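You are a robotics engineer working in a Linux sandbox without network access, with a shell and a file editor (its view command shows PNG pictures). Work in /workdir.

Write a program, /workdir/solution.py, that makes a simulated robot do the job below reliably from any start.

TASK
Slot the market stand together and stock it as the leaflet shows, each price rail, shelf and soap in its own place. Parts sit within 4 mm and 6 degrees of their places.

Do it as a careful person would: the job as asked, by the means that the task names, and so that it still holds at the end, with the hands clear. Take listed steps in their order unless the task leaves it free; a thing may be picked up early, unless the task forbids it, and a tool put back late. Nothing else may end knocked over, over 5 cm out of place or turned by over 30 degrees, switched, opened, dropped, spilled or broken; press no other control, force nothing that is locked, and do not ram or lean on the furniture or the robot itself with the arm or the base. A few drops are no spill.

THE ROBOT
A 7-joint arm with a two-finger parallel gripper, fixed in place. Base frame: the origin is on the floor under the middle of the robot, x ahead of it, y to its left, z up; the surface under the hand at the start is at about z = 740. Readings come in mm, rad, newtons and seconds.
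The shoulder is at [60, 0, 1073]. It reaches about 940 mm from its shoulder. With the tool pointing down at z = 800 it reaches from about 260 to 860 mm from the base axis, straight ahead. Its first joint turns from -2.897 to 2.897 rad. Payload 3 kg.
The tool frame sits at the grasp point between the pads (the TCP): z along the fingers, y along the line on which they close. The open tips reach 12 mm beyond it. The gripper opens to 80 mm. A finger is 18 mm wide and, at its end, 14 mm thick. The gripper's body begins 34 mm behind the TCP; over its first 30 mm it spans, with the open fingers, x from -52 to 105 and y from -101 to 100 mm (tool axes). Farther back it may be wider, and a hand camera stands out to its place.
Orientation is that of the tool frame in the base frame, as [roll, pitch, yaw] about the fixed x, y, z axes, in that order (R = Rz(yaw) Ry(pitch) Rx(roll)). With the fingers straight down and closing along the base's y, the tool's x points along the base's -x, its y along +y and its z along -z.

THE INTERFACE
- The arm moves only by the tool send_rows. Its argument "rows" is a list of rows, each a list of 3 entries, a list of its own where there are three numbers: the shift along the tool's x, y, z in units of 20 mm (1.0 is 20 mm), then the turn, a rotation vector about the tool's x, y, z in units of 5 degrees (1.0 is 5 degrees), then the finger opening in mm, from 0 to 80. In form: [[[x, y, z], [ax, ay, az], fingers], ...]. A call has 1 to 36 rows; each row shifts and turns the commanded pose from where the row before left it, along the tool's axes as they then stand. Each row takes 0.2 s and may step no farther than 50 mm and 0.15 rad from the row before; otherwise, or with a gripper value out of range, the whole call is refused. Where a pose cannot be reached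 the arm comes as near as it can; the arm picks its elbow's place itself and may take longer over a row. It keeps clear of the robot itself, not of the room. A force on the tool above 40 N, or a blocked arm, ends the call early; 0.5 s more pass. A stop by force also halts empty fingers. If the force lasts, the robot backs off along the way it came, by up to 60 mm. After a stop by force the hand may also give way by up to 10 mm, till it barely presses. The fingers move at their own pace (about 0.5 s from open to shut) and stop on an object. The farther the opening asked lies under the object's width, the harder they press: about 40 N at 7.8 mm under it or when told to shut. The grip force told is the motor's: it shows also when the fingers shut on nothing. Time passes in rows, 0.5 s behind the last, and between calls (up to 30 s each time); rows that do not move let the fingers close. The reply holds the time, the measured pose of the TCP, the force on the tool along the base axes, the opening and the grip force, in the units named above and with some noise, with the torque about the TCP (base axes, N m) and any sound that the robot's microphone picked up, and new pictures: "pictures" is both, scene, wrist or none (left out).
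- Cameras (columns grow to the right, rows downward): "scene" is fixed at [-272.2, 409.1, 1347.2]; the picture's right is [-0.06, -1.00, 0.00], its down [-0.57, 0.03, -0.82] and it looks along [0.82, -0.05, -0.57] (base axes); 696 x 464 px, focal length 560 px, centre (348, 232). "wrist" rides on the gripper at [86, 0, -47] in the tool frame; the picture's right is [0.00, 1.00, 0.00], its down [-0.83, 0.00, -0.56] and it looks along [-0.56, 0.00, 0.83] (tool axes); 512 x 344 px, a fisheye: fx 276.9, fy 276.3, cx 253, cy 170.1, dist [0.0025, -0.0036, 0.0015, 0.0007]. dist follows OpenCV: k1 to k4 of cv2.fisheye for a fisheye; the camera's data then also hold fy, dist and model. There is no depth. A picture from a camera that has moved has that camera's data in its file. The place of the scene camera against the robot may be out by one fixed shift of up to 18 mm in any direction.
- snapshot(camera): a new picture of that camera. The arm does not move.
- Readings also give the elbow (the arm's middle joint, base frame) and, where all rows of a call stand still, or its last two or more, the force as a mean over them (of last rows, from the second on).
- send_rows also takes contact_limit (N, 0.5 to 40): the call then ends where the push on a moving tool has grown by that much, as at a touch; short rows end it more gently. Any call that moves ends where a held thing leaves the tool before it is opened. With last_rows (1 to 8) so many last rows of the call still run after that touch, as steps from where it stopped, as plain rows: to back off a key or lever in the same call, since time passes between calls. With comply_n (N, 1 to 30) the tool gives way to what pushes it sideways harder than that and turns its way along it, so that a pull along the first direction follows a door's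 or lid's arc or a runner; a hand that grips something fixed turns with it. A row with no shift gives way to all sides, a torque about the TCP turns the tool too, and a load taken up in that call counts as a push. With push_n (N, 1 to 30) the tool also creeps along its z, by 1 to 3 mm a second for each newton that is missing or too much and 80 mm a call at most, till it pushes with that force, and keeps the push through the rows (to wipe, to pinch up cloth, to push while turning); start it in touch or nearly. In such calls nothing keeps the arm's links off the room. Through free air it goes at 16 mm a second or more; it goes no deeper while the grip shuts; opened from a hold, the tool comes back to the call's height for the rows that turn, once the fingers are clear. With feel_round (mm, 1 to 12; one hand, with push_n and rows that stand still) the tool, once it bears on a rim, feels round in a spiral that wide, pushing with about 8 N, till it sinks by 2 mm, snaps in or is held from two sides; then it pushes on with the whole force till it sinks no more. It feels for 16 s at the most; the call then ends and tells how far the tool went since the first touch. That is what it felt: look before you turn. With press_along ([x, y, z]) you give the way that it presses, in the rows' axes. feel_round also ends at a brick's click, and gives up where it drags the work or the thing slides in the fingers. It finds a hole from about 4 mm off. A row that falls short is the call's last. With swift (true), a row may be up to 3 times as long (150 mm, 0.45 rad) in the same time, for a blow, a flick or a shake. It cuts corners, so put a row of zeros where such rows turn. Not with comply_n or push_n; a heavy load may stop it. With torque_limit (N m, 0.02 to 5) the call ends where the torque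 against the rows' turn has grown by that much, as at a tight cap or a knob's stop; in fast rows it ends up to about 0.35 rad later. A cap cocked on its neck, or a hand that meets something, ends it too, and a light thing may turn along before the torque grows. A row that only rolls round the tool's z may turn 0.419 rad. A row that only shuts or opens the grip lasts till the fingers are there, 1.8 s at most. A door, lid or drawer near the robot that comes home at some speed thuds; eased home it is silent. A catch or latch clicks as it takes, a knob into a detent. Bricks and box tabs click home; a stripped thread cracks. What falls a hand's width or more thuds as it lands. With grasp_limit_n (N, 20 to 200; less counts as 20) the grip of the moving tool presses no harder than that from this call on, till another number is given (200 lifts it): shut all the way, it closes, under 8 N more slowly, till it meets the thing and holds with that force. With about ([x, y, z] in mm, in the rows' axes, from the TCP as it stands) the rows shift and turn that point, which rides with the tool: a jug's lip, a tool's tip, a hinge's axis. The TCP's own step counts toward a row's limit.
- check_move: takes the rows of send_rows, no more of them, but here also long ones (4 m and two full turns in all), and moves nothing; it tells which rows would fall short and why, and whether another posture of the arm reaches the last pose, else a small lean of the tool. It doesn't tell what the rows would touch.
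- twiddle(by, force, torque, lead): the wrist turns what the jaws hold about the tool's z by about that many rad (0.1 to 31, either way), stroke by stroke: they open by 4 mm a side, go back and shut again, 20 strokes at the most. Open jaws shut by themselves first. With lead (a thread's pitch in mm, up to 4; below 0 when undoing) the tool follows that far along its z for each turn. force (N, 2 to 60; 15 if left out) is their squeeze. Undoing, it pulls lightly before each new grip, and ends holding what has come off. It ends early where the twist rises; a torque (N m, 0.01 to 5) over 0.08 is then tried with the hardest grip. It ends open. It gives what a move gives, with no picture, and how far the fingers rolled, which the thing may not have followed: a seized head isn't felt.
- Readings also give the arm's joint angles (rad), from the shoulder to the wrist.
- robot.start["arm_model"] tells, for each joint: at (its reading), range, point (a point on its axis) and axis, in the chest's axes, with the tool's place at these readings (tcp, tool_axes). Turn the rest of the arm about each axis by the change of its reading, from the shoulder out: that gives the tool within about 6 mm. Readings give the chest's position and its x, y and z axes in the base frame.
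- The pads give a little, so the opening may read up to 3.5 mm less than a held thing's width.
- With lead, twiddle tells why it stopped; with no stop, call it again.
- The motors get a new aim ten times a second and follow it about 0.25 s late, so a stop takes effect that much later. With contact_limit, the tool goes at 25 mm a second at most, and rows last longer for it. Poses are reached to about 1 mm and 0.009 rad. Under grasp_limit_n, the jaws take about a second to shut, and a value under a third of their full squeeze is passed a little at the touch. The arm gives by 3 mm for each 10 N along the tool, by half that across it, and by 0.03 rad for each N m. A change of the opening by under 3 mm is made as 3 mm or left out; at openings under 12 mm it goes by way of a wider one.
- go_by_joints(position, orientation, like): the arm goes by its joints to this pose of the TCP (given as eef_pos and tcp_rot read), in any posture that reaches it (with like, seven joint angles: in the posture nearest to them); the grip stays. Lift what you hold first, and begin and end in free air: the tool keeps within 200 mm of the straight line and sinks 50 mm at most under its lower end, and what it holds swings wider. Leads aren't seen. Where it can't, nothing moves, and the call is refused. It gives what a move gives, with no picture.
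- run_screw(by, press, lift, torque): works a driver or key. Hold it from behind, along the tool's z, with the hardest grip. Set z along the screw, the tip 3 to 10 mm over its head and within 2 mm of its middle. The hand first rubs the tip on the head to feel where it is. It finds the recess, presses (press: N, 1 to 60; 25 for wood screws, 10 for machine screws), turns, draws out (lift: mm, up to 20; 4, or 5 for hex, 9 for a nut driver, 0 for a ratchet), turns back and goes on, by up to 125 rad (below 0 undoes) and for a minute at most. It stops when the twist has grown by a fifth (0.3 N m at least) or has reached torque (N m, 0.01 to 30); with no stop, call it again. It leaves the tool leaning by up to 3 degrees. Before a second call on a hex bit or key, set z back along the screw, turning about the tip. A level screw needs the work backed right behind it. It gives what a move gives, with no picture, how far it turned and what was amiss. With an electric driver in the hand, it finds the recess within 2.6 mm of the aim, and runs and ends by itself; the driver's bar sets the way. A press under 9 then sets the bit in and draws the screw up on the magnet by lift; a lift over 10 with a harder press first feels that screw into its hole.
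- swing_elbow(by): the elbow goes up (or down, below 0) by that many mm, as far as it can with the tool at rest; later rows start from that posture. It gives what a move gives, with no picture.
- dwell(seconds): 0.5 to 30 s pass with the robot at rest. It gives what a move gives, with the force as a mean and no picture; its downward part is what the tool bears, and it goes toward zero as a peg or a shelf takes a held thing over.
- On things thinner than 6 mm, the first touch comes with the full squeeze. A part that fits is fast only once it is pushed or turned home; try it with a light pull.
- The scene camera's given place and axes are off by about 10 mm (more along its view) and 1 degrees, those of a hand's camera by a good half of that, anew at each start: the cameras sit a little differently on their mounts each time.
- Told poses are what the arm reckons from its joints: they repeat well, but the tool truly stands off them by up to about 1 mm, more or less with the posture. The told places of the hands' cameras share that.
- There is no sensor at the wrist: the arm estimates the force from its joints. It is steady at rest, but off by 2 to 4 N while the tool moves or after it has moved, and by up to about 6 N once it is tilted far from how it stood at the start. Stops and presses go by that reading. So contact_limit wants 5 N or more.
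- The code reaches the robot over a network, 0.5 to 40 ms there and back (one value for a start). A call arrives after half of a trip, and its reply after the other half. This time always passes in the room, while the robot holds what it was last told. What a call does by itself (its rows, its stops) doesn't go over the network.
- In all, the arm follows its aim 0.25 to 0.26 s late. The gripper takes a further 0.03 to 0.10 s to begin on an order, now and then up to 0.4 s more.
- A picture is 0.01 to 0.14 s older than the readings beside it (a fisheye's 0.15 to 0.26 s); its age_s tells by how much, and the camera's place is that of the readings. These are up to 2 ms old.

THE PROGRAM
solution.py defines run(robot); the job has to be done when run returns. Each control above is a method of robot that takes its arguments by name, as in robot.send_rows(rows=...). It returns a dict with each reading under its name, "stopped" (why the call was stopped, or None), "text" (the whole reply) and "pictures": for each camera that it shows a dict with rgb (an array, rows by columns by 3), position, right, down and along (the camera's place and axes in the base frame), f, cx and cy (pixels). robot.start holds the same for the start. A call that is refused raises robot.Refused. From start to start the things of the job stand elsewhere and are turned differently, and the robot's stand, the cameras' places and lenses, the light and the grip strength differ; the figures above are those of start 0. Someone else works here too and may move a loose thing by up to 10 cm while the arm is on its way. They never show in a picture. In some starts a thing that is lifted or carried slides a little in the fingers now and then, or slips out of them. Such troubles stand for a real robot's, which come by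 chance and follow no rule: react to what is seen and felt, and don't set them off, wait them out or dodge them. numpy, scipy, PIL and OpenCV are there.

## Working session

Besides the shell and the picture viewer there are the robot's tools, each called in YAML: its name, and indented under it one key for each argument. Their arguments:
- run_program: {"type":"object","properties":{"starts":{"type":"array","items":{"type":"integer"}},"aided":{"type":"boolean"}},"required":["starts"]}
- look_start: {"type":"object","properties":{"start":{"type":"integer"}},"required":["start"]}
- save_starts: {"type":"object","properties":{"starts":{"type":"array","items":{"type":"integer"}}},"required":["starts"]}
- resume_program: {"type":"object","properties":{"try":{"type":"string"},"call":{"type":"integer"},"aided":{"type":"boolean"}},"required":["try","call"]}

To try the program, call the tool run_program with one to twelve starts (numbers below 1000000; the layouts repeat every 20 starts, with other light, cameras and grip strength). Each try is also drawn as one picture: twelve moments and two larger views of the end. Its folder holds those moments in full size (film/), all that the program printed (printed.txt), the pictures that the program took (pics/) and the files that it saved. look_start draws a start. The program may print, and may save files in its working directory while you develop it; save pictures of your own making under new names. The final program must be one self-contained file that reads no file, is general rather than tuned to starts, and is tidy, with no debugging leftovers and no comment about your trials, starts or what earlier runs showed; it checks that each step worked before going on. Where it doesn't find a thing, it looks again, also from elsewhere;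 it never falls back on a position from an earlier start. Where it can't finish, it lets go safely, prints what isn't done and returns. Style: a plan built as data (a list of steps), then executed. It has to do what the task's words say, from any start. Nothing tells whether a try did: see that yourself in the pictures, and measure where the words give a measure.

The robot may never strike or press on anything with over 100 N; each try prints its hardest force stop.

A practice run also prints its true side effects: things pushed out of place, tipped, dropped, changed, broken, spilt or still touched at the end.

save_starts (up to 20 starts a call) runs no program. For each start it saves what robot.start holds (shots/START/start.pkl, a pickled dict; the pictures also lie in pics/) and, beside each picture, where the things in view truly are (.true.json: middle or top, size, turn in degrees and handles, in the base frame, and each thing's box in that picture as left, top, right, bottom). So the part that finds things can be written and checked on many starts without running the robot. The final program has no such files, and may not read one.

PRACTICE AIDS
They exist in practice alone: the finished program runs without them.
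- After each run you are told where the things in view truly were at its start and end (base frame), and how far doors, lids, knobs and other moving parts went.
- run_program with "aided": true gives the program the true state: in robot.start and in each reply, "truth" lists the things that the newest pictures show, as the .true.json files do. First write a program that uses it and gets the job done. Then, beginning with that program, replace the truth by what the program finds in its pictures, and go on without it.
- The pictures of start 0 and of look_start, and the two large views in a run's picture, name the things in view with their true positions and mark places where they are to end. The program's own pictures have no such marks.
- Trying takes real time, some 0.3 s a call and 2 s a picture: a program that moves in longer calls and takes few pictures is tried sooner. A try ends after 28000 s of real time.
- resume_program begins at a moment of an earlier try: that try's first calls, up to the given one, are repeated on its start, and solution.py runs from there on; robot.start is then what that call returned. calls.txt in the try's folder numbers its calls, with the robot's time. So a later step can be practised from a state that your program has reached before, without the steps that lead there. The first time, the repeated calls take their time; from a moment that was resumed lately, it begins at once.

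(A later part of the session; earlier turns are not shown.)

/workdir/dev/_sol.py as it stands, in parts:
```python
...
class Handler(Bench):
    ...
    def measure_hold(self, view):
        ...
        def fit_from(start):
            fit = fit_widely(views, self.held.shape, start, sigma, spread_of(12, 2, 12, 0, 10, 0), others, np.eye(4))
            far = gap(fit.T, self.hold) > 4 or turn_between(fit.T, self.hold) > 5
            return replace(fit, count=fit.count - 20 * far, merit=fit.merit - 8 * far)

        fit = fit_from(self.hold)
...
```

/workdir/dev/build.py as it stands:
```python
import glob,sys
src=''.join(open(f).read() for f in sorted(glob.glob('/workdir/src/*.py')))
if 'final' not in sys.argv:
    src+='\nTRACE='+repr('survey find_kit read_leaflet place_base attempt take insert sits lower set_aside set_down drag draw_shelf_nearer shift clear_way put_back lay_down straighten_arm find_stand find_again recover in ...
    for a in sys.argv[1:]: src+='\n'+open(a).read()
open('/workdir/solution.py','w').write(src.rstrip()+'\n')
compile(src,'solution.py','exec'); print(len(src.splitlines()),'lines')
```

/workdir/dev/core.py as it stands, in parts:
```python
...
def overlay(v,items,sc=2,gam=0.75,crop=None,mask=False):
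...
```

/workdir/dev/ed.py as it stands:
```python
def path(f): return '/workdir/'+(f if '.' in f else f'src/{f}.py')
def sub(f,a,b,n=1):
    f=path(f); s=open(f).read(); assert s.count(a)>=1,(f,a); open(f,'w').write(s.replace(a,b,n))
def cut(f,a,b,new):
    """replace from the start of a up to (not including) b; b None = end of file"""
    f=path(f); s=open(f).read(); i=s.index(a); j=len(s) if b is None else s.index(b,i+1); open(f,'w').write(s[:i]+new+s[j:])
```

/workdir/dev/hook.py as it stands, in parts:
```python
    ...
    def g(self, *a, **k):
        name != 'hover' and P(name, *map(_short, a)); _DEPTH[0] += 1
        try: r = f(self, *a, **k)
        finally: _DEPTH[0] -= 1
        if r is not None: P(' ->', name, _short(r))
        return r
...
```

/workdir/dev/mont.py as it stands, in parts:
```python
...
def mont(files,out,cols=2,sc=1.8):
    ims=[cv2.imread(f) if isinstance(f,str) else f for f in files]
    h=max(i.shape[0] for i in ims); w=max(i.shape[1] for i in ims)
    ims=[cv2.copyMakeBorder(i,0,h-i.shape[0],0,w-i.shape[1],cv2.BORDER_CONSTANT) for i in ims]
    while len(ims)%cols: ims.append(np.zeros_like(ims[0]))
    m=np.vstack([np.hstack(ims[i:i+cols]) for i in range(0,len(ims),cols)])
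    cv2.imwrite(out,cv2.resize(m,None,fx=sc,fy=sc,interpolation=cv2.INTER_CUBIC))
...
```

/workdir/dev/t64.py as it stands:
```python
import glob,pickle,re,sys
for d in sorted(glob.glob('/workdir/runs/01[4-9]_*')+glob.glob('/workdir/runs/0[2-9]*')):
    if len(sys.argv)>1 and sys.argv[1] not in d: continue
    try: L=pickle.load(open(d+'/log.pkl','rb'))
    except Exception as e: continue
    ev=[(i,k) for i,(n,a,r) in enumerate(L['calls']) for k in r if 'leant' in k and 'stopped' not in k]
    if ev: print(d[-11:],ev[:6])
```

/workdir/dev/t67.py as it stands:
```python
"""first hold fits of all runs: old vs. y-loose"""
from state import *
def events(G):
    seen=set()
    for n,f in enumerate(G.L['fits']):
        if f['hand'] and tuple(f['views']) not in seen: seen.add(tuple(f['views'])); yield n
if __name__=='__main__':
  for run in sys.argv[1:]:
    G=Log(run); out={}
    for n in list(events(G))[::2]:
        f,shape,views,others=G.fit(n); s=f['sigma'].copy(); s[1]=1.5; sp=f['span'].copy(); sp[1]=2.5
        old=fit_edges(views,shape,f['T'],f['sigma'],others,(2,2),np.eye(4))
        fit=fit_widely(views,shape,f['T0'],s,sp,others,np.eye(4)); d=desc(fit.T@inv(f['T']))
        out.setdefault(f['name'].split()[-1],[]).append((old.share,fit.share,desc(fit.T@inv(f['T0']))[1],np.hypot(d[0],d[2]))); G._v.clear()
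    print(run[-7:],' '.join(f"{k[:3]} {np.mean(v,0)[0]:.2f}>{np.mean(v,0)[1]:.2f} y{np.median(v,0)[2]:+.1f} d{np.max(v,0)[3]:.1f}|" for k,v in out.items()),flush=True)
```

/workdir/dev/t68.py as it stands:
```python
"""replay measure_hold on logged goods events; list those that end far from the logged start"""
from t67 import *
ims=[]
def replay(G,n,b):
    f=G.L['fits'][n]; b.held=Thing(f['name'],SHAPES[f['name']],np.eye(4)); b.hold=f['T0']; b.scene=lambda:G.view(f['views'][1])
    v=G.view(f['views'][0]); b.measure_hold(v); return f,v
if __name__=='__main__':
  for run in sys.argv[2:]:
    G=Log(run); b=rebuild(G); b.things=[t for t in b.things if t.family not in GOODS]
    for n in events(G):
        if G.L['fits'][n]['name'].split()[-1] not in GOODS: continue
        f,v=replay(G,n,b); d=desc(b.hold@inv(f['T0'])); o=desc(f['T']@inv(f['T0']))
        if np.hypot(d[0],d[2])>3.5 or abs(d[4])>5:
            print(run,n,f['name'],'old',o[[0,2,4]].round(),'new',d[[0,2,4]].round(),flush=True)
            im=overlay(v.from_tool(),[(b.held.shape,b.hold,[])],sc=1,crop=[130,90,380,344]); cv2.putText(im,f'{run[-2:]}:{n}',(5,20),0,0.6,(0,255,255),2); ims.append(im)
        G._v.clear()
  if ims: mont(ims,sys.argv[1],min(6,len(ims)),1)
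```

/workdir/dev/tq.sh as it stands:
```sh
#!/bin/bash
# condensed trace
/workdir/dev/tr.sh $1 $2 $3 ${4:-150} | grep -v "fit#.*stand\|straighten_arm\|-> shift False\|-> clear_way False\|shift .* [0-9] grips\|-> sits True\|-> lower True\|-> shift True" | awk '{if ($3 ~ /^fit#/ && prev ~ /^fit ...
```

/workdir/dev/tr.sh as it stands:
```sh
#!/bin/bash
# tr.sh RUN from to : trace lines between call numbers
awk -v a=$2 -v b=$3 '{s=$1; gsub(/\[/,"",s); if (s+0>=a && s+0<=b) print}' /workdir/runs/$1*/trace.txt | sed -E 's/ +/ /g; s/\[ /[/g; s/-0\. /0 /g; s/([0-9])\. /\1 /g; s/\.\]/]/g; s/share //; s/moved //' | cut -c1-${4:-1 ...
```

View /workdir/v/show.png

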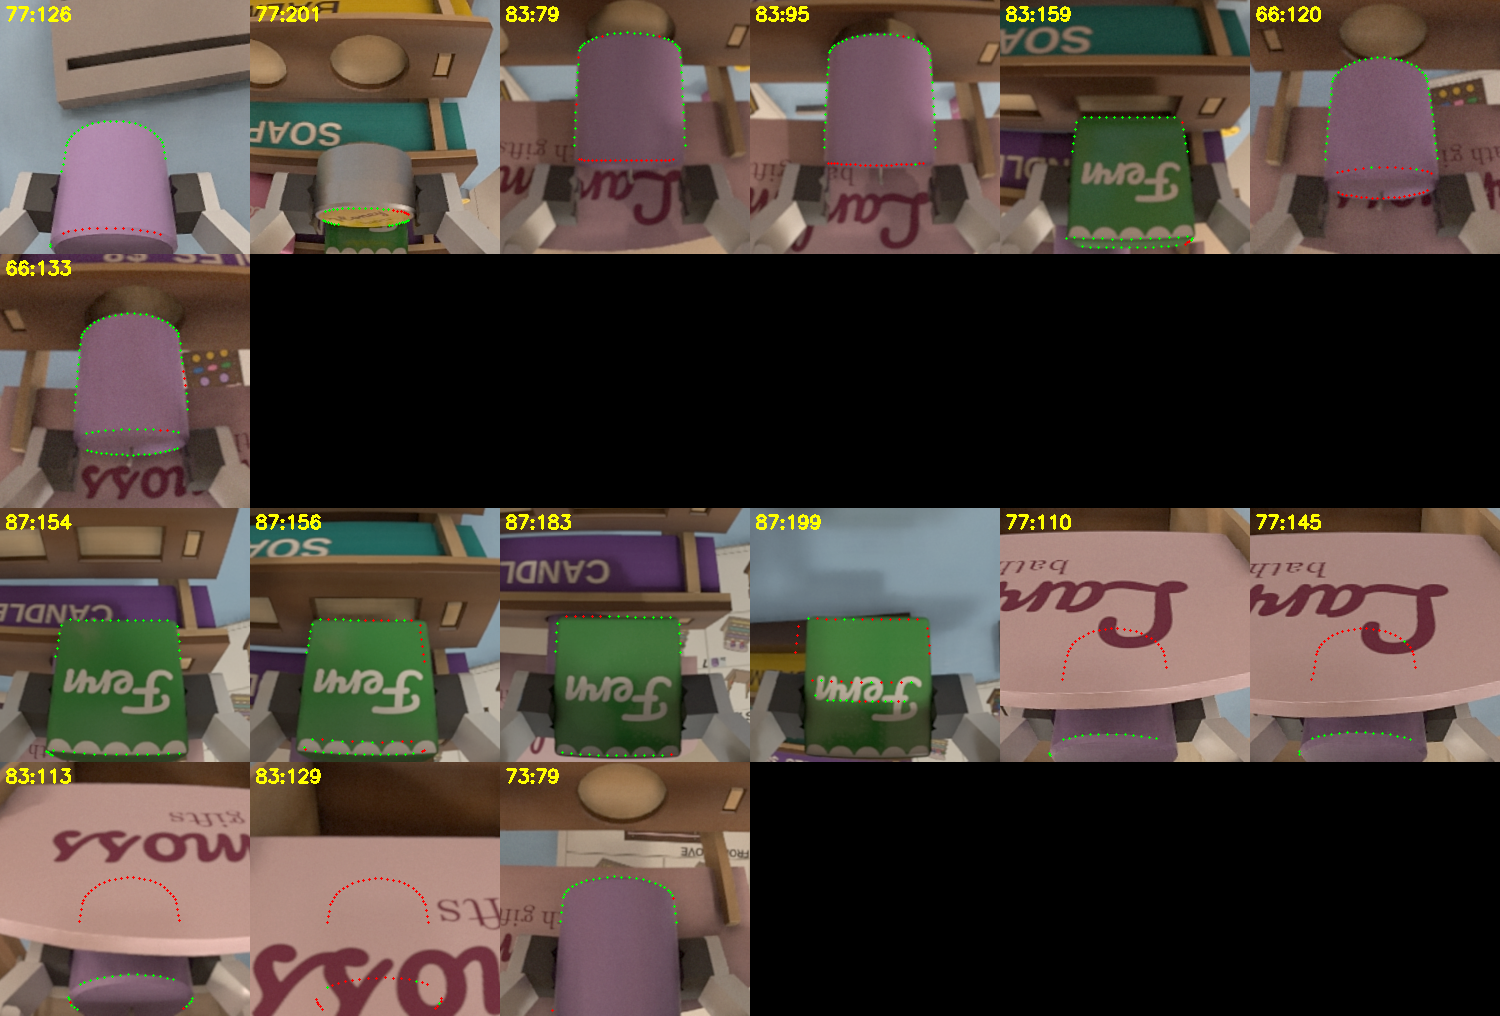

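```bash
cd /workdir/dev; cat > e32.py <<'EOF'
from ed import *
sub('h_hand','''merit=fit.merit - 8 * far)
''','''merit=fit.merit - 8 * far)   # a big shift needs more proof
''')
EOF
python e32.py; cd ..; python dev/build.py; awk 'length>120' src/*.py; grep -n "measure_hold\|HELD" dev/hook.py | head -5; cd dev; timeout 400 python -W ignore dry.py 023_start77 023_start83 022_start71 023_start81 | sed 's/\[[^]]*\]//g; s/ | /|/g' | cut -c1-330
```

```text
2371 lines
40:        P(f'fit#{len(_LOG["fits"])}', name, 'HELD' if hand else '', _short(views), f'share {r.share:.2f} n {r.count} moved', _d(D).round(1))
023_start77 14s left 0 ppa128|ppa128|ASIDE sign(3,L0,r554)|tra24|sra24|cra24|tsh17|DRAG soap shelf 66|ssh17|csh14|ssi57|cca27|cca37|gso30|pso40|bso40|tti20|tti20|tti20
023_start83 13s left 0 ppa128|ppa128|ASIDE sign(6,L20,r629)|tra24|sra24|cra24|tsh17|ssh17|csh14|ssi58|cca27|cca27|gso30|pso40|bso40|tti20|tti20|tti20
022_start71 11s left 0 ppa128|ppa128|ASIDE sign(17,L35,r617)|FIND|tra24|sra24|cra24|tsh17|DRAG soap shelf 56|ssh17|csh14|ssi72|cca27|cca27|gso30|pso40|bso40|tti20|tti20|tti20
023_start81 15s left 0 ppa128|ASIDE candle(26,L52,r861)|ppa128|ASIDE sign(3,L0,r612)|tra24|sra24|cra24|tsh17|ssh17|csh14|ssi57|cca27|cca27|gso30|pso40|bso40|tti20|tti20|tti20
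```

run_program:
  starts: [77,81,83,98,88,89,90,91,92,93]

```text
start 77: the program ran to its end; ended at 1129 s after 768 calls; force stops 0; side effects: none; picture: runs/024_start77/film.png
truly, at the start (base frame, mm): stand base middle [435.0, 544.0, 750.0], turned -129.0 degrees; stepped side panel middle [646.0, 405.0, 839.0], turned -41.0 degrees; stepped side panel middle [685.0, 372.0, 839.0], turned -41.0 degrees; price rail middle [512.0, 199.0, 761.0], turned -40.0 degrees; price rail middle [533.0, 225.0, 761.0], turned -40.0 degrees; price rail middle [491.0, 174.0, 761.0], turned -40.0 degrees; arched sign middle [554.0, 250.0, 784.0], turned -40.0 degrees; tin shelf middle [267.0, 752.0, 758.0], turned -43.0 degrees; soap shelf middle [321.0, 810.0, 758.0], turned -43.0 degrees; candle shelf middle [212.0, 694.0, 758.0], turned -43.0 degrees; balm tin middle [54.0, 635.0, 751.0], turned -22.0 degrees; guest soap middle [249.0, 369.0, 763.0], turned -48.0 degrees; balm tin middle [21.0, 580.0, 751.0], turned 123.0 degrees; guest soap middle [330.0, 333.0, 763.0], turned -172.0 degrees; balm tin middle [203.0, 552.0, 751.0], turned 48.0 degrees; guest soap middle [189.0, 454.0, 763.0], turned 35.0 degrees
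truly, at the end (base frame, mm): stand base middle [437.0, 542.0, 750.0], turned -128.0 degrees; stepped side panel middle [496.0, 618.0, 840.0], turned 52.0 degrees; stepped side panel middle [377.0, 467.0, 840.0], turned 52.0 degrees; price rail middle [459.0, 525.0, 819.0], turned -128.0 degrees; price rail middle [418.0, 557.0, 859.0], turned -128.0 degrees; arched sign middle [375.0, 591.0, 941.0], turned -128.0 degrees; tin shelf middle [489.0, 502.0, 800.0], turned 52.0 degrees; soap shelf middle [447.0, 535.0, 840.0], turned 52.0 degrees; candle shelf middle [406.0, 567.0, 880.0], turned -128.0 degrees; balm tin middle [452.0, 455.0, 811.0], turned -90.0 degrees; guest soap middle [410.0, 488.0, 863.0], turned 52.0 degrees; balm tin middle [489.0, 502.0, 811.0], turned 85.0 degrees; guest soap middle [447.0, 536.0, 863.0], turned -128.0 degrees; balm tin middle [527.0, 549.0, 811.0], turned 142.0 degrees; guest soap middle [484.0, 583.0, 863.0], turned 52.0 degrees; votive candle middle [380.0, 535.0, 902.0], turned -66.0 degrees
[768] The stand is built and stocked.
done 17/17 calls 768 pics 136 real 2033s cpu 204s mem 1027

start 81: the program ran to its end; ended at 1364 s after 877 calls; force stops 0; side effects: none; picture: runs/024_start81/film.png
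truly, at the start (base frame, mm): stand base middle [557.0, 427.0, 750.0], turned -126.0 degrees; stepped side panel middle [711.0, 289.0, 839.0], turned -39.0 degrees; stepped side panel middle [751.0, 256.0, 839.0], turned -39.0 degrees; price rail middle [616.0, 65.0, 761.0], turned -45.0 degrees; price rail middle [640.0, 88.0, 761.0], turned -45.0 degrees; price rail middle [593.0, 41.0, 761.0], turned -45.0 degrees; arched sign middle [663.0, 111.0, 784.0], turned -45.0 degrees; tin shelf middle [321.0, 562.0, 758.0], turned -39.0 degrees; soap shelf middle [371.0, 624.0, 758.0], turned -39.0 degrees; candle shelf middle [271.0, 500.0, 758.0], turned -39.0 degrees; balm tin middle [131.0, 515.0, 751.0], turned -102.0 degrees; guest soap middle [253.0, 348.0, 763.0], turned -53.0 degrees; balm tin middle [468.0, 258.0, 751.0], turned -133.0 degrees; guest soap middle [437.0, 189.0, 763.0], turned -174.0 degrees; balm tin middle [195.0, 658.0, 751.0], turned -34.0 degrees; guest soap middle [377.0, 294.0, 763.0], turned -49.0 degrees
truly, at the end (base frame, mm): stand base middle [599.0, 388.0, 750.0], turned -126.0 degrees; stepped side panel middle [656.0, 466.0, 840.0], turned -126.0 degrees; stepped side panel middle [542.0, 311.0, 840.0], turned -126.0 degrees; price rail middle [534.0, 436.0, 779.0], turned -126.0 degrees; price rail middle [575.0, 405.0, 819.0], turned -126.0 degrees; price rail middle [617.0, 375.0, 859.0], turned -126.0 degrees; arched sign middle [662.0, 342.0, 941.0], turned -126.0 degrees; tin shelf middle [546.0, 427.0, 800.0], turned -126.0 degrees; soap shelf middle [589.0, 396.0, 840.0], turned -126.0 degrees; candle shelf middle [631.0, 366.0, 880.0], turned -126.0 degrees; balm tin middle [546.0, 428.0, 811.0], turned 42.0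 degrees; guest soap middle [625.0, 445.0, 863.0], turned 54.0 degrees; balm tin middle [510.0, 379.0, 811.0], turned 132.0 degrees; guest soap middle [590.0, 396.0, 863.0], turned 54.0 degrees; balm tin middle [581.0, 476.0, 811.0], turned 139.0 degrees; guest soap middle [555.0, 348.0, 863.0], turned -126.0 degrees
[83] panel: the stand has been moved
[877] The stand is built and stocked.
done 17/17 calls 877 pics 160 real 2329s cpu 282s mem 1447

start 83: the program ran to its end; ended at 1480 s after 944 calls; force stops 0; side effects: none; picture: runs/024_start83/film.png
truly, at the start (base frame, mm): stand base middle [499.0, 488.0, 750.0], turned 40.0 degrees; stepped side panel middle [664.0, 409.0, 839.0], turned -38.0 degrees; stepped side panel middle [705.0, 377.0, 839.0], turned -38.0 degrees; price rail middle [607.0, 172.0, 761.0], turned -39.0 degrees; price rail middle [628.0, 198.0, 761.0], turned -39.0 degrees; price rail middle [587.0, 147.0, 761.0], turned -39.0 degrees; arched sign middle [649.0, 224.0, 784.0], turned -39.0 degrees; tin shelf middle [310.0, 695.0, 758.0], turned -45.0 degrees; soap shelf middle [366.0, 752.0, 758.0], turned -45.0 degrees; candle shelf middle [254.0, 638.0, 758.0], turned -45.0 degrees; balm tin middle [260.0, 453.0, 751.0], turned 82.0 degrees; guest soap middle [351.0, 343.0, 763.0], turned -15.0 degrees; balm tin middle [78.0, 635.0, 751.0], turned -163.0 degrees; guest soap middle [146.0, 614.0, 763.0], turned -78.0 degrees; balm tin middle [201.0, 523.0, 751.0], turned -160.0 degrees; guest soap middle [302.0, 402.0, 763.0], turned -24.0 degrees
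truly, at the end (base frame, mm): stand base middle [503.0, 489.0, 750.0], turned 40.0 degrees; stepped side panel middle [577.0, 550.0, 840.0], turned 40.0 degrees; stepped side panel middle [429.0, 428.0, 840.0], turned 40.0 degrees; price rail middle [554.0, 427.0, 779.0], turned -140.0 degrees; price rail middle [521.0, 467.0, 819.0], turned -140.0 degrees; price rail middle [488.0, 507.0, 859.0], turned -140.0 degrees; arched sign middle [453.0, 549.0, 941.0], turned -140.0 degrees; tin shelf middle [544.0, 439.0, 800.0], turned -140.0 degrees; soap shelf middle [511.0, 479.0, 840.0], turned 40.0 degrees; candle shelf middle [477.0, 519.0, 880.0], turned -140.0 degrees; balm tin middle [590.0, 477.0, 811.0], turned -171.0 degrees; guest soap middle [465.0, 442.0, 863.0], turned 40.0 degrees; balm tin middle [545.0, 439.0, 811.0], turned 163.0 degrees; guest soap middle [510.0, 479.0, 863.0], turned -140.0 degrees; balm tin middle [498.0, 400.0, 811.0], turned 165.0 degrees; guest soap middle [556.0, 518.0, 863.0], turned 40.0 degrees
[203] soap rail: it has slipped out of the fingers
[323] tin shelf: it has slipped out of the fingers
[486] sign: it has slipped out of the fingers
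[567] candle: it has slipped out of the fingers
[944] The stand is built and stocked.
done 17/17 calls 944 pics 175 real 2409s cpu 317s mem 1100

start 98: the program ran to its end; ended at 1288 s after 864 calls; force stops 0; side effects: none; picture: runs/024_start98/film.png
truly, at the start (base frame, mm): stand base middle [783.0, -132.0, 750.0], turned 2.0 degrees; stepped side panel middle [799.0, -384.0, 839.0], turned -118.0 degrees; stepped side panel middle [775.0, -430.0, 839.0], turned -118.0 degrees; price rail middle [569.0, -447.0, 761.0], turned -89.0 degrees; price rail middle [602.0, -447.0, 761.0], turned -89.0 degrees; price rail middle [536.0, -447.0, 761.0], turned -89.0 degrees; arched sign middle [635.0, -446.0, 784.0], turned -89.0 degrees; tin shelf middle [800.0, 113.0, 758.0], turned -92.0 degrees; soap shelf middle [880.0, 111.0, 758.0], turned -92.0 degrees; candle shelf middle [720.0, 116.0, 758.0], turned -92.0 degrees; balm tin middle [557.0, 161.0, 751.0], turned -81.0 degrees; guest soap middle [550.0, -101.0, 763.0], turned -113.0 degrees; balm tin middle [550.0, 14.0, 751.0], turned -169.0 degrees; guest soap middle [611.0, -39.0, 763.0], turned 60.0 degrees; balm tin middle [630.0, 75.0, 751.0], turned -88.0 degrees; guest soap middle [629.0, 167.0, 763.0], turned -123.0 degrees
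truly, at the end (base frame, mm): stand base middle [763.0, -139.0, 750.0], turned 2.0 degrees; stepped side panel middle [859.0, -135.0, 840.0], turned -178.0 degrees; stepped side panel middle [667.0, -143.0, 840.0], turned -178.0 degrees; price rail middle [761.0, -110.0, 819.0], turned -178.0 degrees; price rail middle [763.0, -162.0, 859.0], turned 2.0 degrees; arched sign middle [765.0, -217.0, 941.0], turned 2.0 degrees; tin shelf middle [760.0, -74.0, 800.0], turned -178.0 degrees; soap shelf middle [762.0, -127.0, 840.0], turned -178.0 degrees; candle shelf middle [764.0, -178.0, 880.0], turned -178.0 degrees; balm tin middle [760.0, -72.0, 811.0], turned 86.0 degrees; guest soap middle [823.0, -124.0, 863.0], turned -177.0 degrees; balm tin middle [820.0, -70.0, 811.0], turned 1.0 degrees; guest soap middle [762.0, -127.0, 863.0], turned -178.0 degrees; balm tin middle [700.0, -75.0, 811.0], turned -145.0 degrees; guest soap middle [703.0, -130.0, 863.0], turned 2.0 degrees; votive candle middle [806.0, -177.0, 902.0], turned 60.0 degrees
[628] pink soap: it has slipped out of the fingers
[864] The stand is built and stocked.
done 17/17 calls 864 pics 152 real 2112s cpu 218s mem 851

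start 88: the program ran to its end; ended at 1370 s after 873 calls; force stops 0; side effects: none; picture: runs/024_start88/film.png
truly, at the start (base frame, mm): stand base middle [494.0, 492.0, 750.0], turned -48.0 degrees; stepped side panel middle [695.0, 373.0, 839.0], turned -46.0 degrees; stepped side panel middle [731.0, 335.0, 839.0], turned -46.0 degrees; price rail middle [589.0, 179.0, 761.0], turned -43.0 degrees; price rail middle [611.0, 203.0, 761.0], turned -43.0 degrees; price rail middle [566.0, 155.0, 761.0], turned -43.0 degrees; arched sign middle [634.0, 227.0, 784.0], turned -43.0 degrees; tin shelf middle [284.0, 668.0, 758.0], turned -43.0 degrees; soap shelf middle [339.0, 726.0, 758.0], turned -43.0 degrees; candle shelf middle [230.0, 609.0, 758.0], turned -43.0 degrees; balm tin middle [67.0, 622.0, 751.0], turned 139.0 degrees; guest soap middle [359.0, 304.0, 763.0], turned 137.0 degrees; balm tin middle [436.0, 746.0, 751.0], turned 141.0 degrees; guest soap middle [232.0, 486.0, 763.0], turned -167.0 degrees; balm tin middle [168.0, 556.0, 751.0], turned 9.0 degrees; guest soap middle [320.0, 359.0, 763.0], turned 150.0 degrees
truly, at the end (base frame, mm): stand base middle [493.0, 494.0, 750.0], turned -52.0 degrees; stepped side panel middle [553.0, 419.0, 840.0], turned -51.0 degrees; stepped side panel middle [433.0, 569.0, 840.0], turned -51.0 degrees; price rail middle [430.0, 444.0, 779.0], turned -51.0 degrees; price rail middle [471.0, 476.0, 819.0], turned -51.0 degrees; price rail middle [511.0, 508.0, 859.0], turned -51.0 degrees; arched sign middle [554.0, 542.0, 941.0], turned -51.0 degrees; tin shelf middle [442.0, 453.0, 800.0], turned -51.0 degrees; soap shelf middle [483.0, 487.0, 840.0], turned -51.0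 degrees; candle shelf middle [523.0, 518.0, 880.0], turned -51.0 degrees; balm tin middle [403.0, 500.0, 811.0], turned -1.0 degrees; guest soap middle [446.0, 534.0, 863.0], turned 129.0 degrees; balm tin middle [479.0, 407.0, 811.0], turned 118.0 degrees; guest soap middle [483.0, 488.0, 863.0], turned 129.0 degrees; balm tin middle [441.0, 453.0, 811.0], turned 2.0 degrees; guest soap middle [521.0, 441.0, 863.0], turned 129.0 degrees
[207] tin rail: the sign can't be set down there
[873] The stand is built and stocked.
done 17/17 calls 873 pics 157 real 2508s cpu 256s mem 1085

start 89: the program ran to its end; ended at 1204 s after 837 calls; force stops 0; side effects: none; picture: runs/024_start89/film.png
truly, at the start (base frame, mm): stand base middle [496.0, 421.0, 750.0], turned 115.0 degrees; stepped side panel middle [669.0, 266.0, 839.0], turned -60.0 degrees; stepped side panel middle [694.0, 221.0, 839.0], turned -60.0 degrees; price rail middle [555.0, 75.0, 761.0], turned -46.0 degrees; price rail middle [579.0, 98.0, 761.0], turned -46.0 degrees; price rail middle [532.0, 52.0, 761.0], turned -46.0 degrees; arched sign middle [603.0, 121.0, 784.0], turned -46.0 degrees; tin shelf middle [273.0, 601.0, 758.0], turned -45.0 degrees; soap shelf middle [329.0, 658.0, 758.0], turned -45.0 degrees; candle shelf middle [217.0, 544.0, 758.0], turned -45.0 degrees; balm tin middle [145.0, 512.0, 751.0], turned -123.0 degrees; guest soap middle [244.0, 322.0, 763.0], turned -57.0 degrees; balm tin middle [162.0, 391.0, 751.0], turned -86.0 degrees; guest soap middle [177.0, 720.0, 763.0], turned 71.0 degrees; balm tin middle [257.0, 388.0, 751.0], turned 131.0 degrees; guest soap middle [417.0, 163.0, 763.0], turned -77.0 degrees
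truly, at the end (base frame, mm): stand base middle [497.0, 421.0, 750.0], turned 115.0 degrees; stepped side panel middle [537.0, 334.0, 840.0], turned -65.0 degrees; stepped side panel middle [456.0, 508.0, 840.0], turned -65.0 degrees; price rail middle [423.0, 387.0, 779.0], turned -65.0 degrees; price rail middle [471.0, 409.0, 819.0], turned -65.0 degrees; price rail middle [518.0, 431.0, 859.0], turned -65.0 degrees; arched sign middle [567.0, 454.0, 941.0], turned -65.0 degrees; tin shelf middle [437.0, 394.0, 800.0], turned -65.0 degrees; soap shelf middle [485.0, 416.0, 840.0], turned -65.0 degrees; candle shelf middle [532.0, 438.0, 880.0], turned -65.0 degrees; balm tin middle [462.0, 339.0, 811.0], turned -143.0 degrees; guest soap middle [461.0, 471.0, 863.0], turned 115.0 degrees; balm tin middle [436.0, 394.0, 811.0], turned 116.0 degrees; guest soap middle [486.0, 416.0, 863.0], turned -65.0 degrees; balm tin middle [411.0, 448.0, 811.0], turned -9.0 degrees; guest soap middle [511.0, 362.0, 863.0], turned -65.0 degrees
[282] tin shelf: it has slipped out of the fingers
[837] The stand is built and stocked.
done 17/17 calls 837 pics 149 real 1992s cpu 211s mem 997

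start 90: the program ran to its end; ended at 1191 s after 835 calls; force stops 0; side effects: none; picture: runs/024_start90/film.png
truly, at the start (base frame, mm): stand base middle [765.0, -9.0, 750.0], turned -91.0 degrees; stepped side panel middle [797.0, -235.0, 839.0], turned -69.0 degrees; stepped side panel middle [816.0, -283.0, 839.0], turned -69.0 degrees; price rail middle [578.0, -292.0, 761.0], turned -94.0 degrees; price rail middle [611.0, -294.0, 761.0], turned -94.0 degrees; price rail middle [545.0, -289.0, 761.0], turned -94.0 degrees; arched sign middle [644.0, -296.0, 784.0], turned -94.0 degrees; tin shelf middle [790.0, 279.0, 758.0], turned -96.0 degrees; soap shelf middle [869.0, 270.0, 758.0], turned -96.0 degrees; candle shelf middle [710.0, 287.0, 758.0], turned -96.0 degrees; balm tin middle [556.0, 383.0, 751.0], turned 38.0 degrees; guest soap middle [524.0, 65.0, 763.0], turned -68.0 degrees; balm tin middle [613.0, 311.0, 751.0], turned -82.0 degrees; guest soap middle [595.0, 244.0, 763.0], turned -72.0 degrees; balm tin middle [535.0, 251.0, 751.0], turned 152.0 degrees; guest soap middle [576.0, 176.0, 763.0], turned 103.0 degrees
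truly, at the end (base frame, mm): stand base middle [762.0, -8.0, 750.0], turned -92.0 degrees; stepped side panel middle [764.0, 88.0, 840.0], turned -92.0 degrees; stepped side panel middle [758.0, -104.0, 840.0], turned -92.0 degrees; price rail middle [680.0, -6.0, 779.0], turned -92.0 degrees; price rail middle [732.0, -7.0, 819.0], turned -92.0 degrees; price rail middle [784.0, -9.0, 859.0], turned -92.0 degrees; arched sign middle [839.0, -11.0, 941.0], turned -92.0 degrees; tin shelf middle [696.0, -6.0, 800.0], turned -92.0 degrees; soap shelf middle [748.0, -8.0, 840.0], turned -91.0 degrees; candle shelf middle [800.0, -10.0, 880.0], turned -92.0 degrees; balm tin middle [693.0, -67.0, 811.0], turned -85.0 degrees; guest soap middle [750.0, 53.0, 863.0], turned -92.0 degrees; balm tin middle [695.0, -7.0, 811.0], turned 159.0 degrees; guest soap middle [749.0, -8.0, 863.0], turned -91.0 degrees; balm tin middle [696.0, 54.0, 811.0], turned 30.0 degrees; guest soap middle [747.0, -68.0, 863.0], turned 88.0 degrees
[132] The panel doesn't sit right.
[835] The stand is built and stocked.
done 17/17 calls 835 pics 149 real 2100s cpu 214s mem 868

start 91: the program ran to its end; ended at 1187 s after 795 calls; force stops 0; side effects: none; picture: runs/024_start91/film.png
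truly, at the start (base frame, mm): stand base middle [497.0, 524.0, 750.0], turned -147.0 degrees; stepped side panel middle [694.0, 447.0, 839.0], turned -61.0 degrees; stepped side panel middle [719.0, 401.0, 839.0], turned -61.0 degrees; price rail middle [576.0, 197.0, 761.0], turned -56.0 degrees; price rail middle [604.0, 215.0, 761.0], turned -56.0 degrees; price rail middle [549.0, 178.0, 761.0], turned -56.0 degrees; arched sign middle [631.0, 234.0, 784.0], turned -56.0 degrees; tin shelf middle [322.0, 724.0, 758.0], turned -47.0 degrees; soap shelf middle [381.0, 778.0, 758.0], turned -47.0 degrees; candle shelf middle [263.0, 670.0, 758.0], turned -47.0 degrees; balm tin middle [126.0, 669.0, 751.0], turned -167.0 degrees; guest soap middle [318.0, 389.0, 763.0], turned 108.0 degrees; balm tin middle [199.0, 575.0, 751.0], turned -23.0 degrees; guest soap middle [347.0, 318.0, 763.0], turned -62.0 degrees; balm tin middle [144.0, 522.0, 751.0], turned 27.0 degrees; guest soap middle [219.0, 486.0, 763.0], turned 38.0 degrees
truly, at the end (base frame, mm): stand base middle [500.0, 523.0, 750.0], turned -147.0 degrees; stepped side panel middle [580.0, 576.0, 840.0], turned 33.0 degrees; stepped side panel middle [419.0, 471.0, 840.0], turned 33.0 degrees; price rail middle [515.0, 499.0, 819.0], turned -147.0 degrees; price rail middle [487.0, 543.0, 859.0], turned -147.0 degrees; arched sign middle [457.0, 588.0, 941.0], turned -147.0 degrees; tin shelf middle [535.0, 469.0, 800.0], turned 33.0 degrees; soap shelf middle [507.0, 513.0, 840.0], turned 33.0 degrees; candle shelf middle [479.0, 556.0, 880.0], turned -147.0 degrees; balm tin middle [486.0, 435.0, 811.0], turned 151.0 degrees; guest soap middle [456.0, 480.0, 863.0], turned -147.0 degrees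; balm tin middle [586.0, 501.0, 811.0], turned -65.0 degrees; guest soap middle [506.0, 513.0, 863.0], turned 33.0 degrees; balm tin middle [536.0, 468.0, 811.0], turned -30.0 degrees; guest soap middle [557.0, 546.0, 863.0], turned 33.0 degrees; votive candle middle [514.0, 580.0, 902.0], turned 11.0 degrees
[795] The stand is built and stocked.
done 17/17 calls 795 pics 144 real 2123s cpu 205s mem 1174

start 92: the program ran to its end; ended at 1195 s after 786 calls; force stops 0; side effects: none; picture: runs/024_start92/film.png
truly, at the start (base frame, mm): stand base middle [539.0, 379.0, 750.0], turned -39.0 degrees; stepped side panel middle [672.0, 213.0, 839.0], turned -43.0 degrees; stepped side panel middle [711.0, 177.0, 839.0], turned -43.0 degrees; price rail middle [578.0, 15.0, 761.0], turned -43.0 degrees; price rail middle [600.0, 39.0, 761.0], turned -43.0 degrees; price rail middle [555.0, -9.0, 761.0], turned -43.0 degrees; arched sign middle [623.0, 63.0, 784.0], turned -43.0 degrees; tin shelf middle [279.0, 527.0, 758.0], turned -44.0 degrees; soap shelf middle [335.0, 584.0, 758.0], turned -44.0 degrees; candle shelf middle [224.0, 469.0, 758.0], turned -44.0 degrees; balm tin middle [93.0, 482.0, 751.0], turned -152.0 degrees; guest soap middle [379.0, 255.0, 763.0], turned -39.0 degrees; balm tin middle [212.0, 355.0, 751.0], turned -72.0 degrees; guest soap middle [358.0, 336.0, 763.0], turned -97.0 degrees; balm tin middle [280.0, 254.0, 751.0], turned 104.0 degrees; guest soap middle [514.0, 205.0, 763.0], turned -45.0 degrees
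truly, at the end (base frame, mm): stand base middle [539.0, 378.0, 750.0], turned -40.0 degrees; stepped side panel middle [613.0, 317.0, 840.0], turned -40.0 degrees; stepped side panel middle [465.0, 439.0, 840.0], turned -40.0 degrees; price rail middle [487.0, 316.0, 779.0], turned 140.0 degrees; price rail middle [521.0, 356.0, 819.0], turned -40.0 degrees; price rail middle [554.0, 396.0, 859.0], turned 140.0 degrees; arched sign middle [589.0, 438.0, 941.0], turned -40.0 degrees; tin shelf middle [497.0, 328.0, 800.0], turned -40.0 degrees; soap shelf middle [531.0, 368.0, 840.0], turned -40.0 degrees; candle shelf middle [564.0, 408.0, 880.0], turned -40.0 degrees; balm tin middle [450.0, 365.0, 811.0], turned 82.0 degrees; guest soap middle [486.0, 407.0, 863.0], turned -40.0 degrees; balm tin middle [543.0, 290.0, 811.0], turned 143.0 degrees; guest soap middle [531.0, 369.0, 863.0], turned -40.0 degrees; balm tin middle [496.0, 327.0, 811.0], turned -26.0 degrees; guest soap middle [577.0, 331.0, 863.0], turned -39.0 degrees
[451] candle: the candle isn't where it was
[786] The stand is built and stocked.
done 17/17 calls 786 pics 142 real 2191s cpu 219s mem 1036

start 93: the program ran to its end; ended at 1369 s after 922 calls; force stops 0; side effects: none; picture: runs/024_start93/film.png
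truly, at the start (base frame, mm): stand base middle [552.0, 489.0, 750.0], turned -50.0 degrees; stepped side panel middle [756.0, 391.0, 839.0], turned -26.0 degrees; stepped side panel middle [803.0, 369.0, 839.0], turned -26.0 degrees; price rail middle [671.0, 180.0, 761.0], turned -44.0 degrees; price rail middle [694.0, 204.0, 761.0], turned -44.0 degrees; price rail middle [648.0, 156.0, 761.0], turned -44.0 degrees; arched sign middle [717.0, 228.0, 784.0], turned -44.0 degrees; tin shelf middle [337.0, 661.0, 758.0], turned -41.0 degrees; soap shelf middle [389.0, 721.0, 758.0], turned -41.0 degrees; candle shelf middle [285.0, 600.0, 758.0], turned -41.0 degrees; balm tin middle [152.0, 538.0, 751.0], turned 102.0 degrees; guest soap middle [332.0, 335.0, 763.0], turned 108.0 degrees; balm tin middle [229.0, 521.0, 751.0], turned 148.0 degrees; guest soap middle [319.0, 448.0, 763.0], turned 58.0 degrees; balm tin middle [386.0, 412.0, 751.0], turned 99.0 degrees; guest soap middle [403.0, 328.0, 763.0], turned 48.0 degrees
truly, at the end (base frame, mm): stand base middle [552.0, 485.0, 750.0], turned -50.0 degrees; stepped side panel middle [491.0, 559.0, 840.0], turned -50.0 degrees; stepped side panel middle [613.0, 410.0, 840.0], turned -50.0 degrees; price rail middle [489.0, 433.0, 779.0], turned -51.0 degrees; price rail middle [530.0, 466.0, 819.0], turned -51.0 degrees; price rail middle [570.0, 499.0, 859.0], turned -51.0 degrees; arched sign middle [612.0, 534.0, 941.0], turned -51.0 degrees; tin shelf middle [502.0, 443.0, 800.0], turned -51.0 degrees; soap shelf middle [541.0, 476.0, 840.0], turned -51.0 degrees; candle shelf middle [582.0, 509.0, 880.0], turned -51.0 degrees; balm tin middle [501.0, 443.0, 811.0], turned -39.0 degrees; guest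 soap middle [503.0, 523.0, 863.0], turned 129.0 degrees; balm tin middle [463.0, 490.0, 811.0], turned 162.0 degrees; guest soap middle [541.0, 477.0, 863.0], turned -51.0 degrees; balm tin middle [540.0, 398.0, 811.0], turned 124.0 degrees; guest soap middle [580.0, 431.0, 863.0], turned -51.0 degrees
[120] The panel doesn't sit right.
[657] pink soap: it has slipped out of the fingers
[787] tin: the tin isn't where it was
[922] The stand is built and stocked.
done 17/17 calls 922 pics 171 real 2464s cpu 259s mem 1147
```

```bash
cd /workdir; cp -r src dev/src_024; cd dev; python t64.py 024; ./tq.sh 024_start88 160 230 125 | head -24; ./tq.sh 024_start90 85 175 125 | head -24;  ./tq.sh 024_start93 85 160 125 | head -20
```

```text
[163  fit#43 sign HELD [v30,v31] 0.85 n 161 [1 0.1 -8 -0.3 -0.7 -0.2]
[164  feel free end-goal [0.3 -0.5 0.3] F [-0.5, 0.6, -0.4]
[167  fit#44 sign HELD [v32,v33] 0.85 n 157 [0.2 0.3 -1.1 -0.1 0 0 ]
[167  lower [754.1 391 760.1 0 0 -136.5] 4.0
[172  feel TOUCH end-goal [1.4 1 13.4] F [-0.1, 1.2, 1.3]
[173  ROUND [-0.9 0.6 -0.4] rot 0.7 17s
[174  -> lower False
[175  feel free end-goal [0.3 -0.2 -0.5] F [-0.4, 1.6, -1.9]
[178  fit#45 sign HELD [v34,v35] 0.86 n 160 [-0.3 0 -0.9 -0.1 -0.7 -0.1]
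[178  lower [754.1 391 760.1 0 0 -136.5] 4.0
[183  feel TOUCH end-goal [1.7 1.4 13.6] F [-1.9, 0.3, 3.3]
[184  ROUND [-1.4 1.1 -0.4] rot 0.5 17s
[185  -> lower False
[186  feel free end-goal [0.4 -0.2 0.7] F [-0.4, -1.0, 1.5]
[189  fit#46 sign HELD [v36,v37] 0.86 n 159 [-0.2 0.3 -0.2 -0.1 -0.8 0 ]
[189  lower [756.8 388.1 760.1 0 0 -136.5] 4.0
[194  feel TOUCH end-goal [1.8 0.9 13.2] F [-1.4, 2.0, 0.1]
[195  ROUND [-0.7 0.7 -0.4] rot 1.0 17s
[196  -> lower False
[197  feel free end-goal [0.1 0.3 0.3] F [-1.9, 1.6, -2.6]
[200  fit#47 sign HELD [v38,v39] 0.87 n 161 [0.1 -0.1 -0.7 -0.1 -0.5 0 ]
[200  lower [751.3 393.9 760.1 0 0 -136.5] 4.0
[205  feel TOUCH end-goal [1.7 0.2 13.3] F [-1.9, 0.4, 1.3]
[206  ROUND [-0.3 2.6 -0.4] rot 0.6 17s
[85  sits panel [v16]
[85  attempt panel
[85  take panel 4.6 grip[0 39 128 0 -28 90] [815.2 -284.5 744.5 0 -0.1 -69.3]->[761.9 -105.4 745.3 0 0 -90.8]
[90  fit#11 panel [v17] 0.95 n 214 [-0.1 -0.7 -0.4 0 0 -0.2]
[93  fit#12 panel [v17,v18] 0.95 n 380 [0 0 -0.1 0 0 0 ]
[95  feel free end-goal [0.7 -0.2 0.1] F [-1.7, -0.3, 1.4]
[101  grip (0, 200) -> 6.0 38.1 F [0.6, -0.2, 2.4]
[102  insert panel [96 0 5 0 0 0]
[106  fit#13 panel HELD [v19,v20] 0.91 n 338 [-0.2 -0.6 0.2 0.2 0.3 0 ]
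[107  feel free end-goal [-0.7 -0.3 -1.2] F [0.8, -1.4, 0.4]
[110  fit#15 panel HELD [v21,v22] 0.93 n 343 [-0.2 -0.2 0 0 0 0 ]
[110  lower [761.2 -105.3 745.3 0 0 -90.9] 15.0
[115  feel TOUCH end-goal [0.8 0 14.8] F [2.8, -0.9, 1.9]
[116  ROUND [3.2 -0.9 -7.7] rot 3.0 3s it sank and bears again, or is held from two sides;
[126  sits panel [v23]
[132  fit#19 panel [v23,v24,v25] 0.91 n 1179 [-0.2 5.9 5.8 -4 0 -0.1]
[132  -> sits False
[132  PRINT The panel doesn't sit right.
[132  attempt panel
[132  take panel 4.4 grip[0 39 128 0 -28 90] [756.5 -105.8 751.3 -4 0 -91.4]->[757.3 -106 745.3 0 0 -91.3]
[143  fit#20 panel [v26,v27,v28] 0.93 n 1095 [-0.1 -0.2 0 0 0 0 ]
[146  fit#21 panel [v26,v27,v28,v29] 0.92 n 1243 [0 0 0 0 0 -0]
[148  feel free end-goal [0.6 -0.1 0.1] F [-1.1, -0.2, -0.9]
[154  grip (0, 200) -> 6.0 37.7 F [-0.7, -1.3, -0.6]
[88  fit#11 panel HELD [v17,v18] 0.91 n 353 [-0.5 0.8 0.2 0.1 0.1 0.1]
[89  feel free end-goal [-0.3 0.4 -0.5] F [-1.8, 0.5, -0.2]
[92  fit#13 panel HELD [v19,v20] 0.92 n 348 [0.4 -0.5 -0.2 0.2 0 0 ]
[92  lower [613.5 416.4 745.5 0 0 -49.6] 15.0
[97  feel TOUCH end-goal [0 0.6 15.7] F [1.0, -0.5, 0.7]
[98  ROUND [4.1 1.1 -8.1] rot 2.1 3s it sank and bears again, or is held from two sides;
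[108  find_stand
[114  -> find_stand Fit(T=array([[0.64, 0.77, 0 , 549.45],
[114  sits panel [v21]
[120  fit#21 panel [v21,v24,v25] 0.88 n 1154 [-0.6 5.8 6.9 -4 0 -0.1]
[120  -> sits False
[120  PRINT The panel doesn't sit right.
[120  attempt panel
[120  take panel 4.4 grip[0 39 128 0 -28 90] [609.9 412.7 752.6 -4 0 -50.2]->[610.9 412.9 745.5 0 0 -50.2]
[131  fit#22 panel [v26,v27,v28] 0.88 n 1010 [-0.1 -0.2 -0.1 0 -0.1 0 ]
[134  fit#23 panel [v26,v27,v28,v29] 0.88 n 1206 [-0.1 0 -0.1 0 0 -0.1]
[136  feel free end-goal [-0.2 0.3 0.6] F [-1.6, -1.4, 1.7]
[142  grip (0, 200) -> 6.1 29.5 F [-1.6, -1.2, -0.2]
[143  insert panel [96 0 5 0 0 0]
[144  feel free end-goal [0.1 -0.5 0.7] F [-1.4, -0.6, -0.8]
```

```bash
cd /workdir/dev; ./tr.sh 024_start88 140 164 125 | cut -c1-125 | grep -v "straighten" | tail -24 | awk '!/HELD/ || NR<16 || /0\.[7-9][0-9] n/' | head -24; python - <<'EOF'
from t68 import *
G=Log('024_start88'); ev=list(events(G)); n=max(e for e in ev if e<=43); f,shape,views,others=G.fit(n); g=G.fit(43)[0]
ims=[overlay(views[0],[(shape,T,others)],sc=1) for T in (f['T0'],f['T'],g['T'])]; mont(ims,'/workdir/v/show.png',3,1)
EOF
```

```text
[142 285s] fit#40 stand [v27] 0.93 n 762 [0.1 0 0.4 0.1 0 0 ]
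[142 285s] sits panel [v27]
[142 285s] -> sits True
[142 285s] attempt tin rail
[142 285s] shift tin rail 4 grips
[142 285s] -> shift False
[142 285s] clear_way tin rail [429 443.1 762.1 0 0 -51.6] 4 grips
[142 285s] set_aside sign [hand,hand,hand,hand,arm,arm,arm,arm]
[142 285s] shift sign 10 grips [hand,hand,hand,hand,arm,arm,arm,arm]
[142 285s] take sign 3.5 grip[37 0 57 0 0 180] [634.3 226.8 744.5 0 0 -42.7]->[754.1 391 760.1 0 0 -136.5]
[147 297s] fit#41 sign [v28] 0.98 n 173 [-0.2 -0.1 0.1 0 0 0 ]
[150 300s] fit#42 sign [v28,v29] 0.98 n 323 [-0.1 -0.1 0.1 0 0 0 ]
[152 304s] feel free end-goal [0.7 0.2 -0.1] F [-0.9, 0.2, 0.1]
[158 309s] grip (0, 200) -> 6.0 32.6 F [-0.2, -0.5, 1.0]
[159 311s] set_down [754.1 391 760.1 0 0 -136.5]
[163 317s] fit#43 sign HELD [v30,v31] 0.85 n 161 [1 0.1 -8 -0.3 -0.7 -0.2]
[164 320s] feel free end-goal [0.3 -0.5 0.3] F [-0.5, 0.6, -0.4]
```

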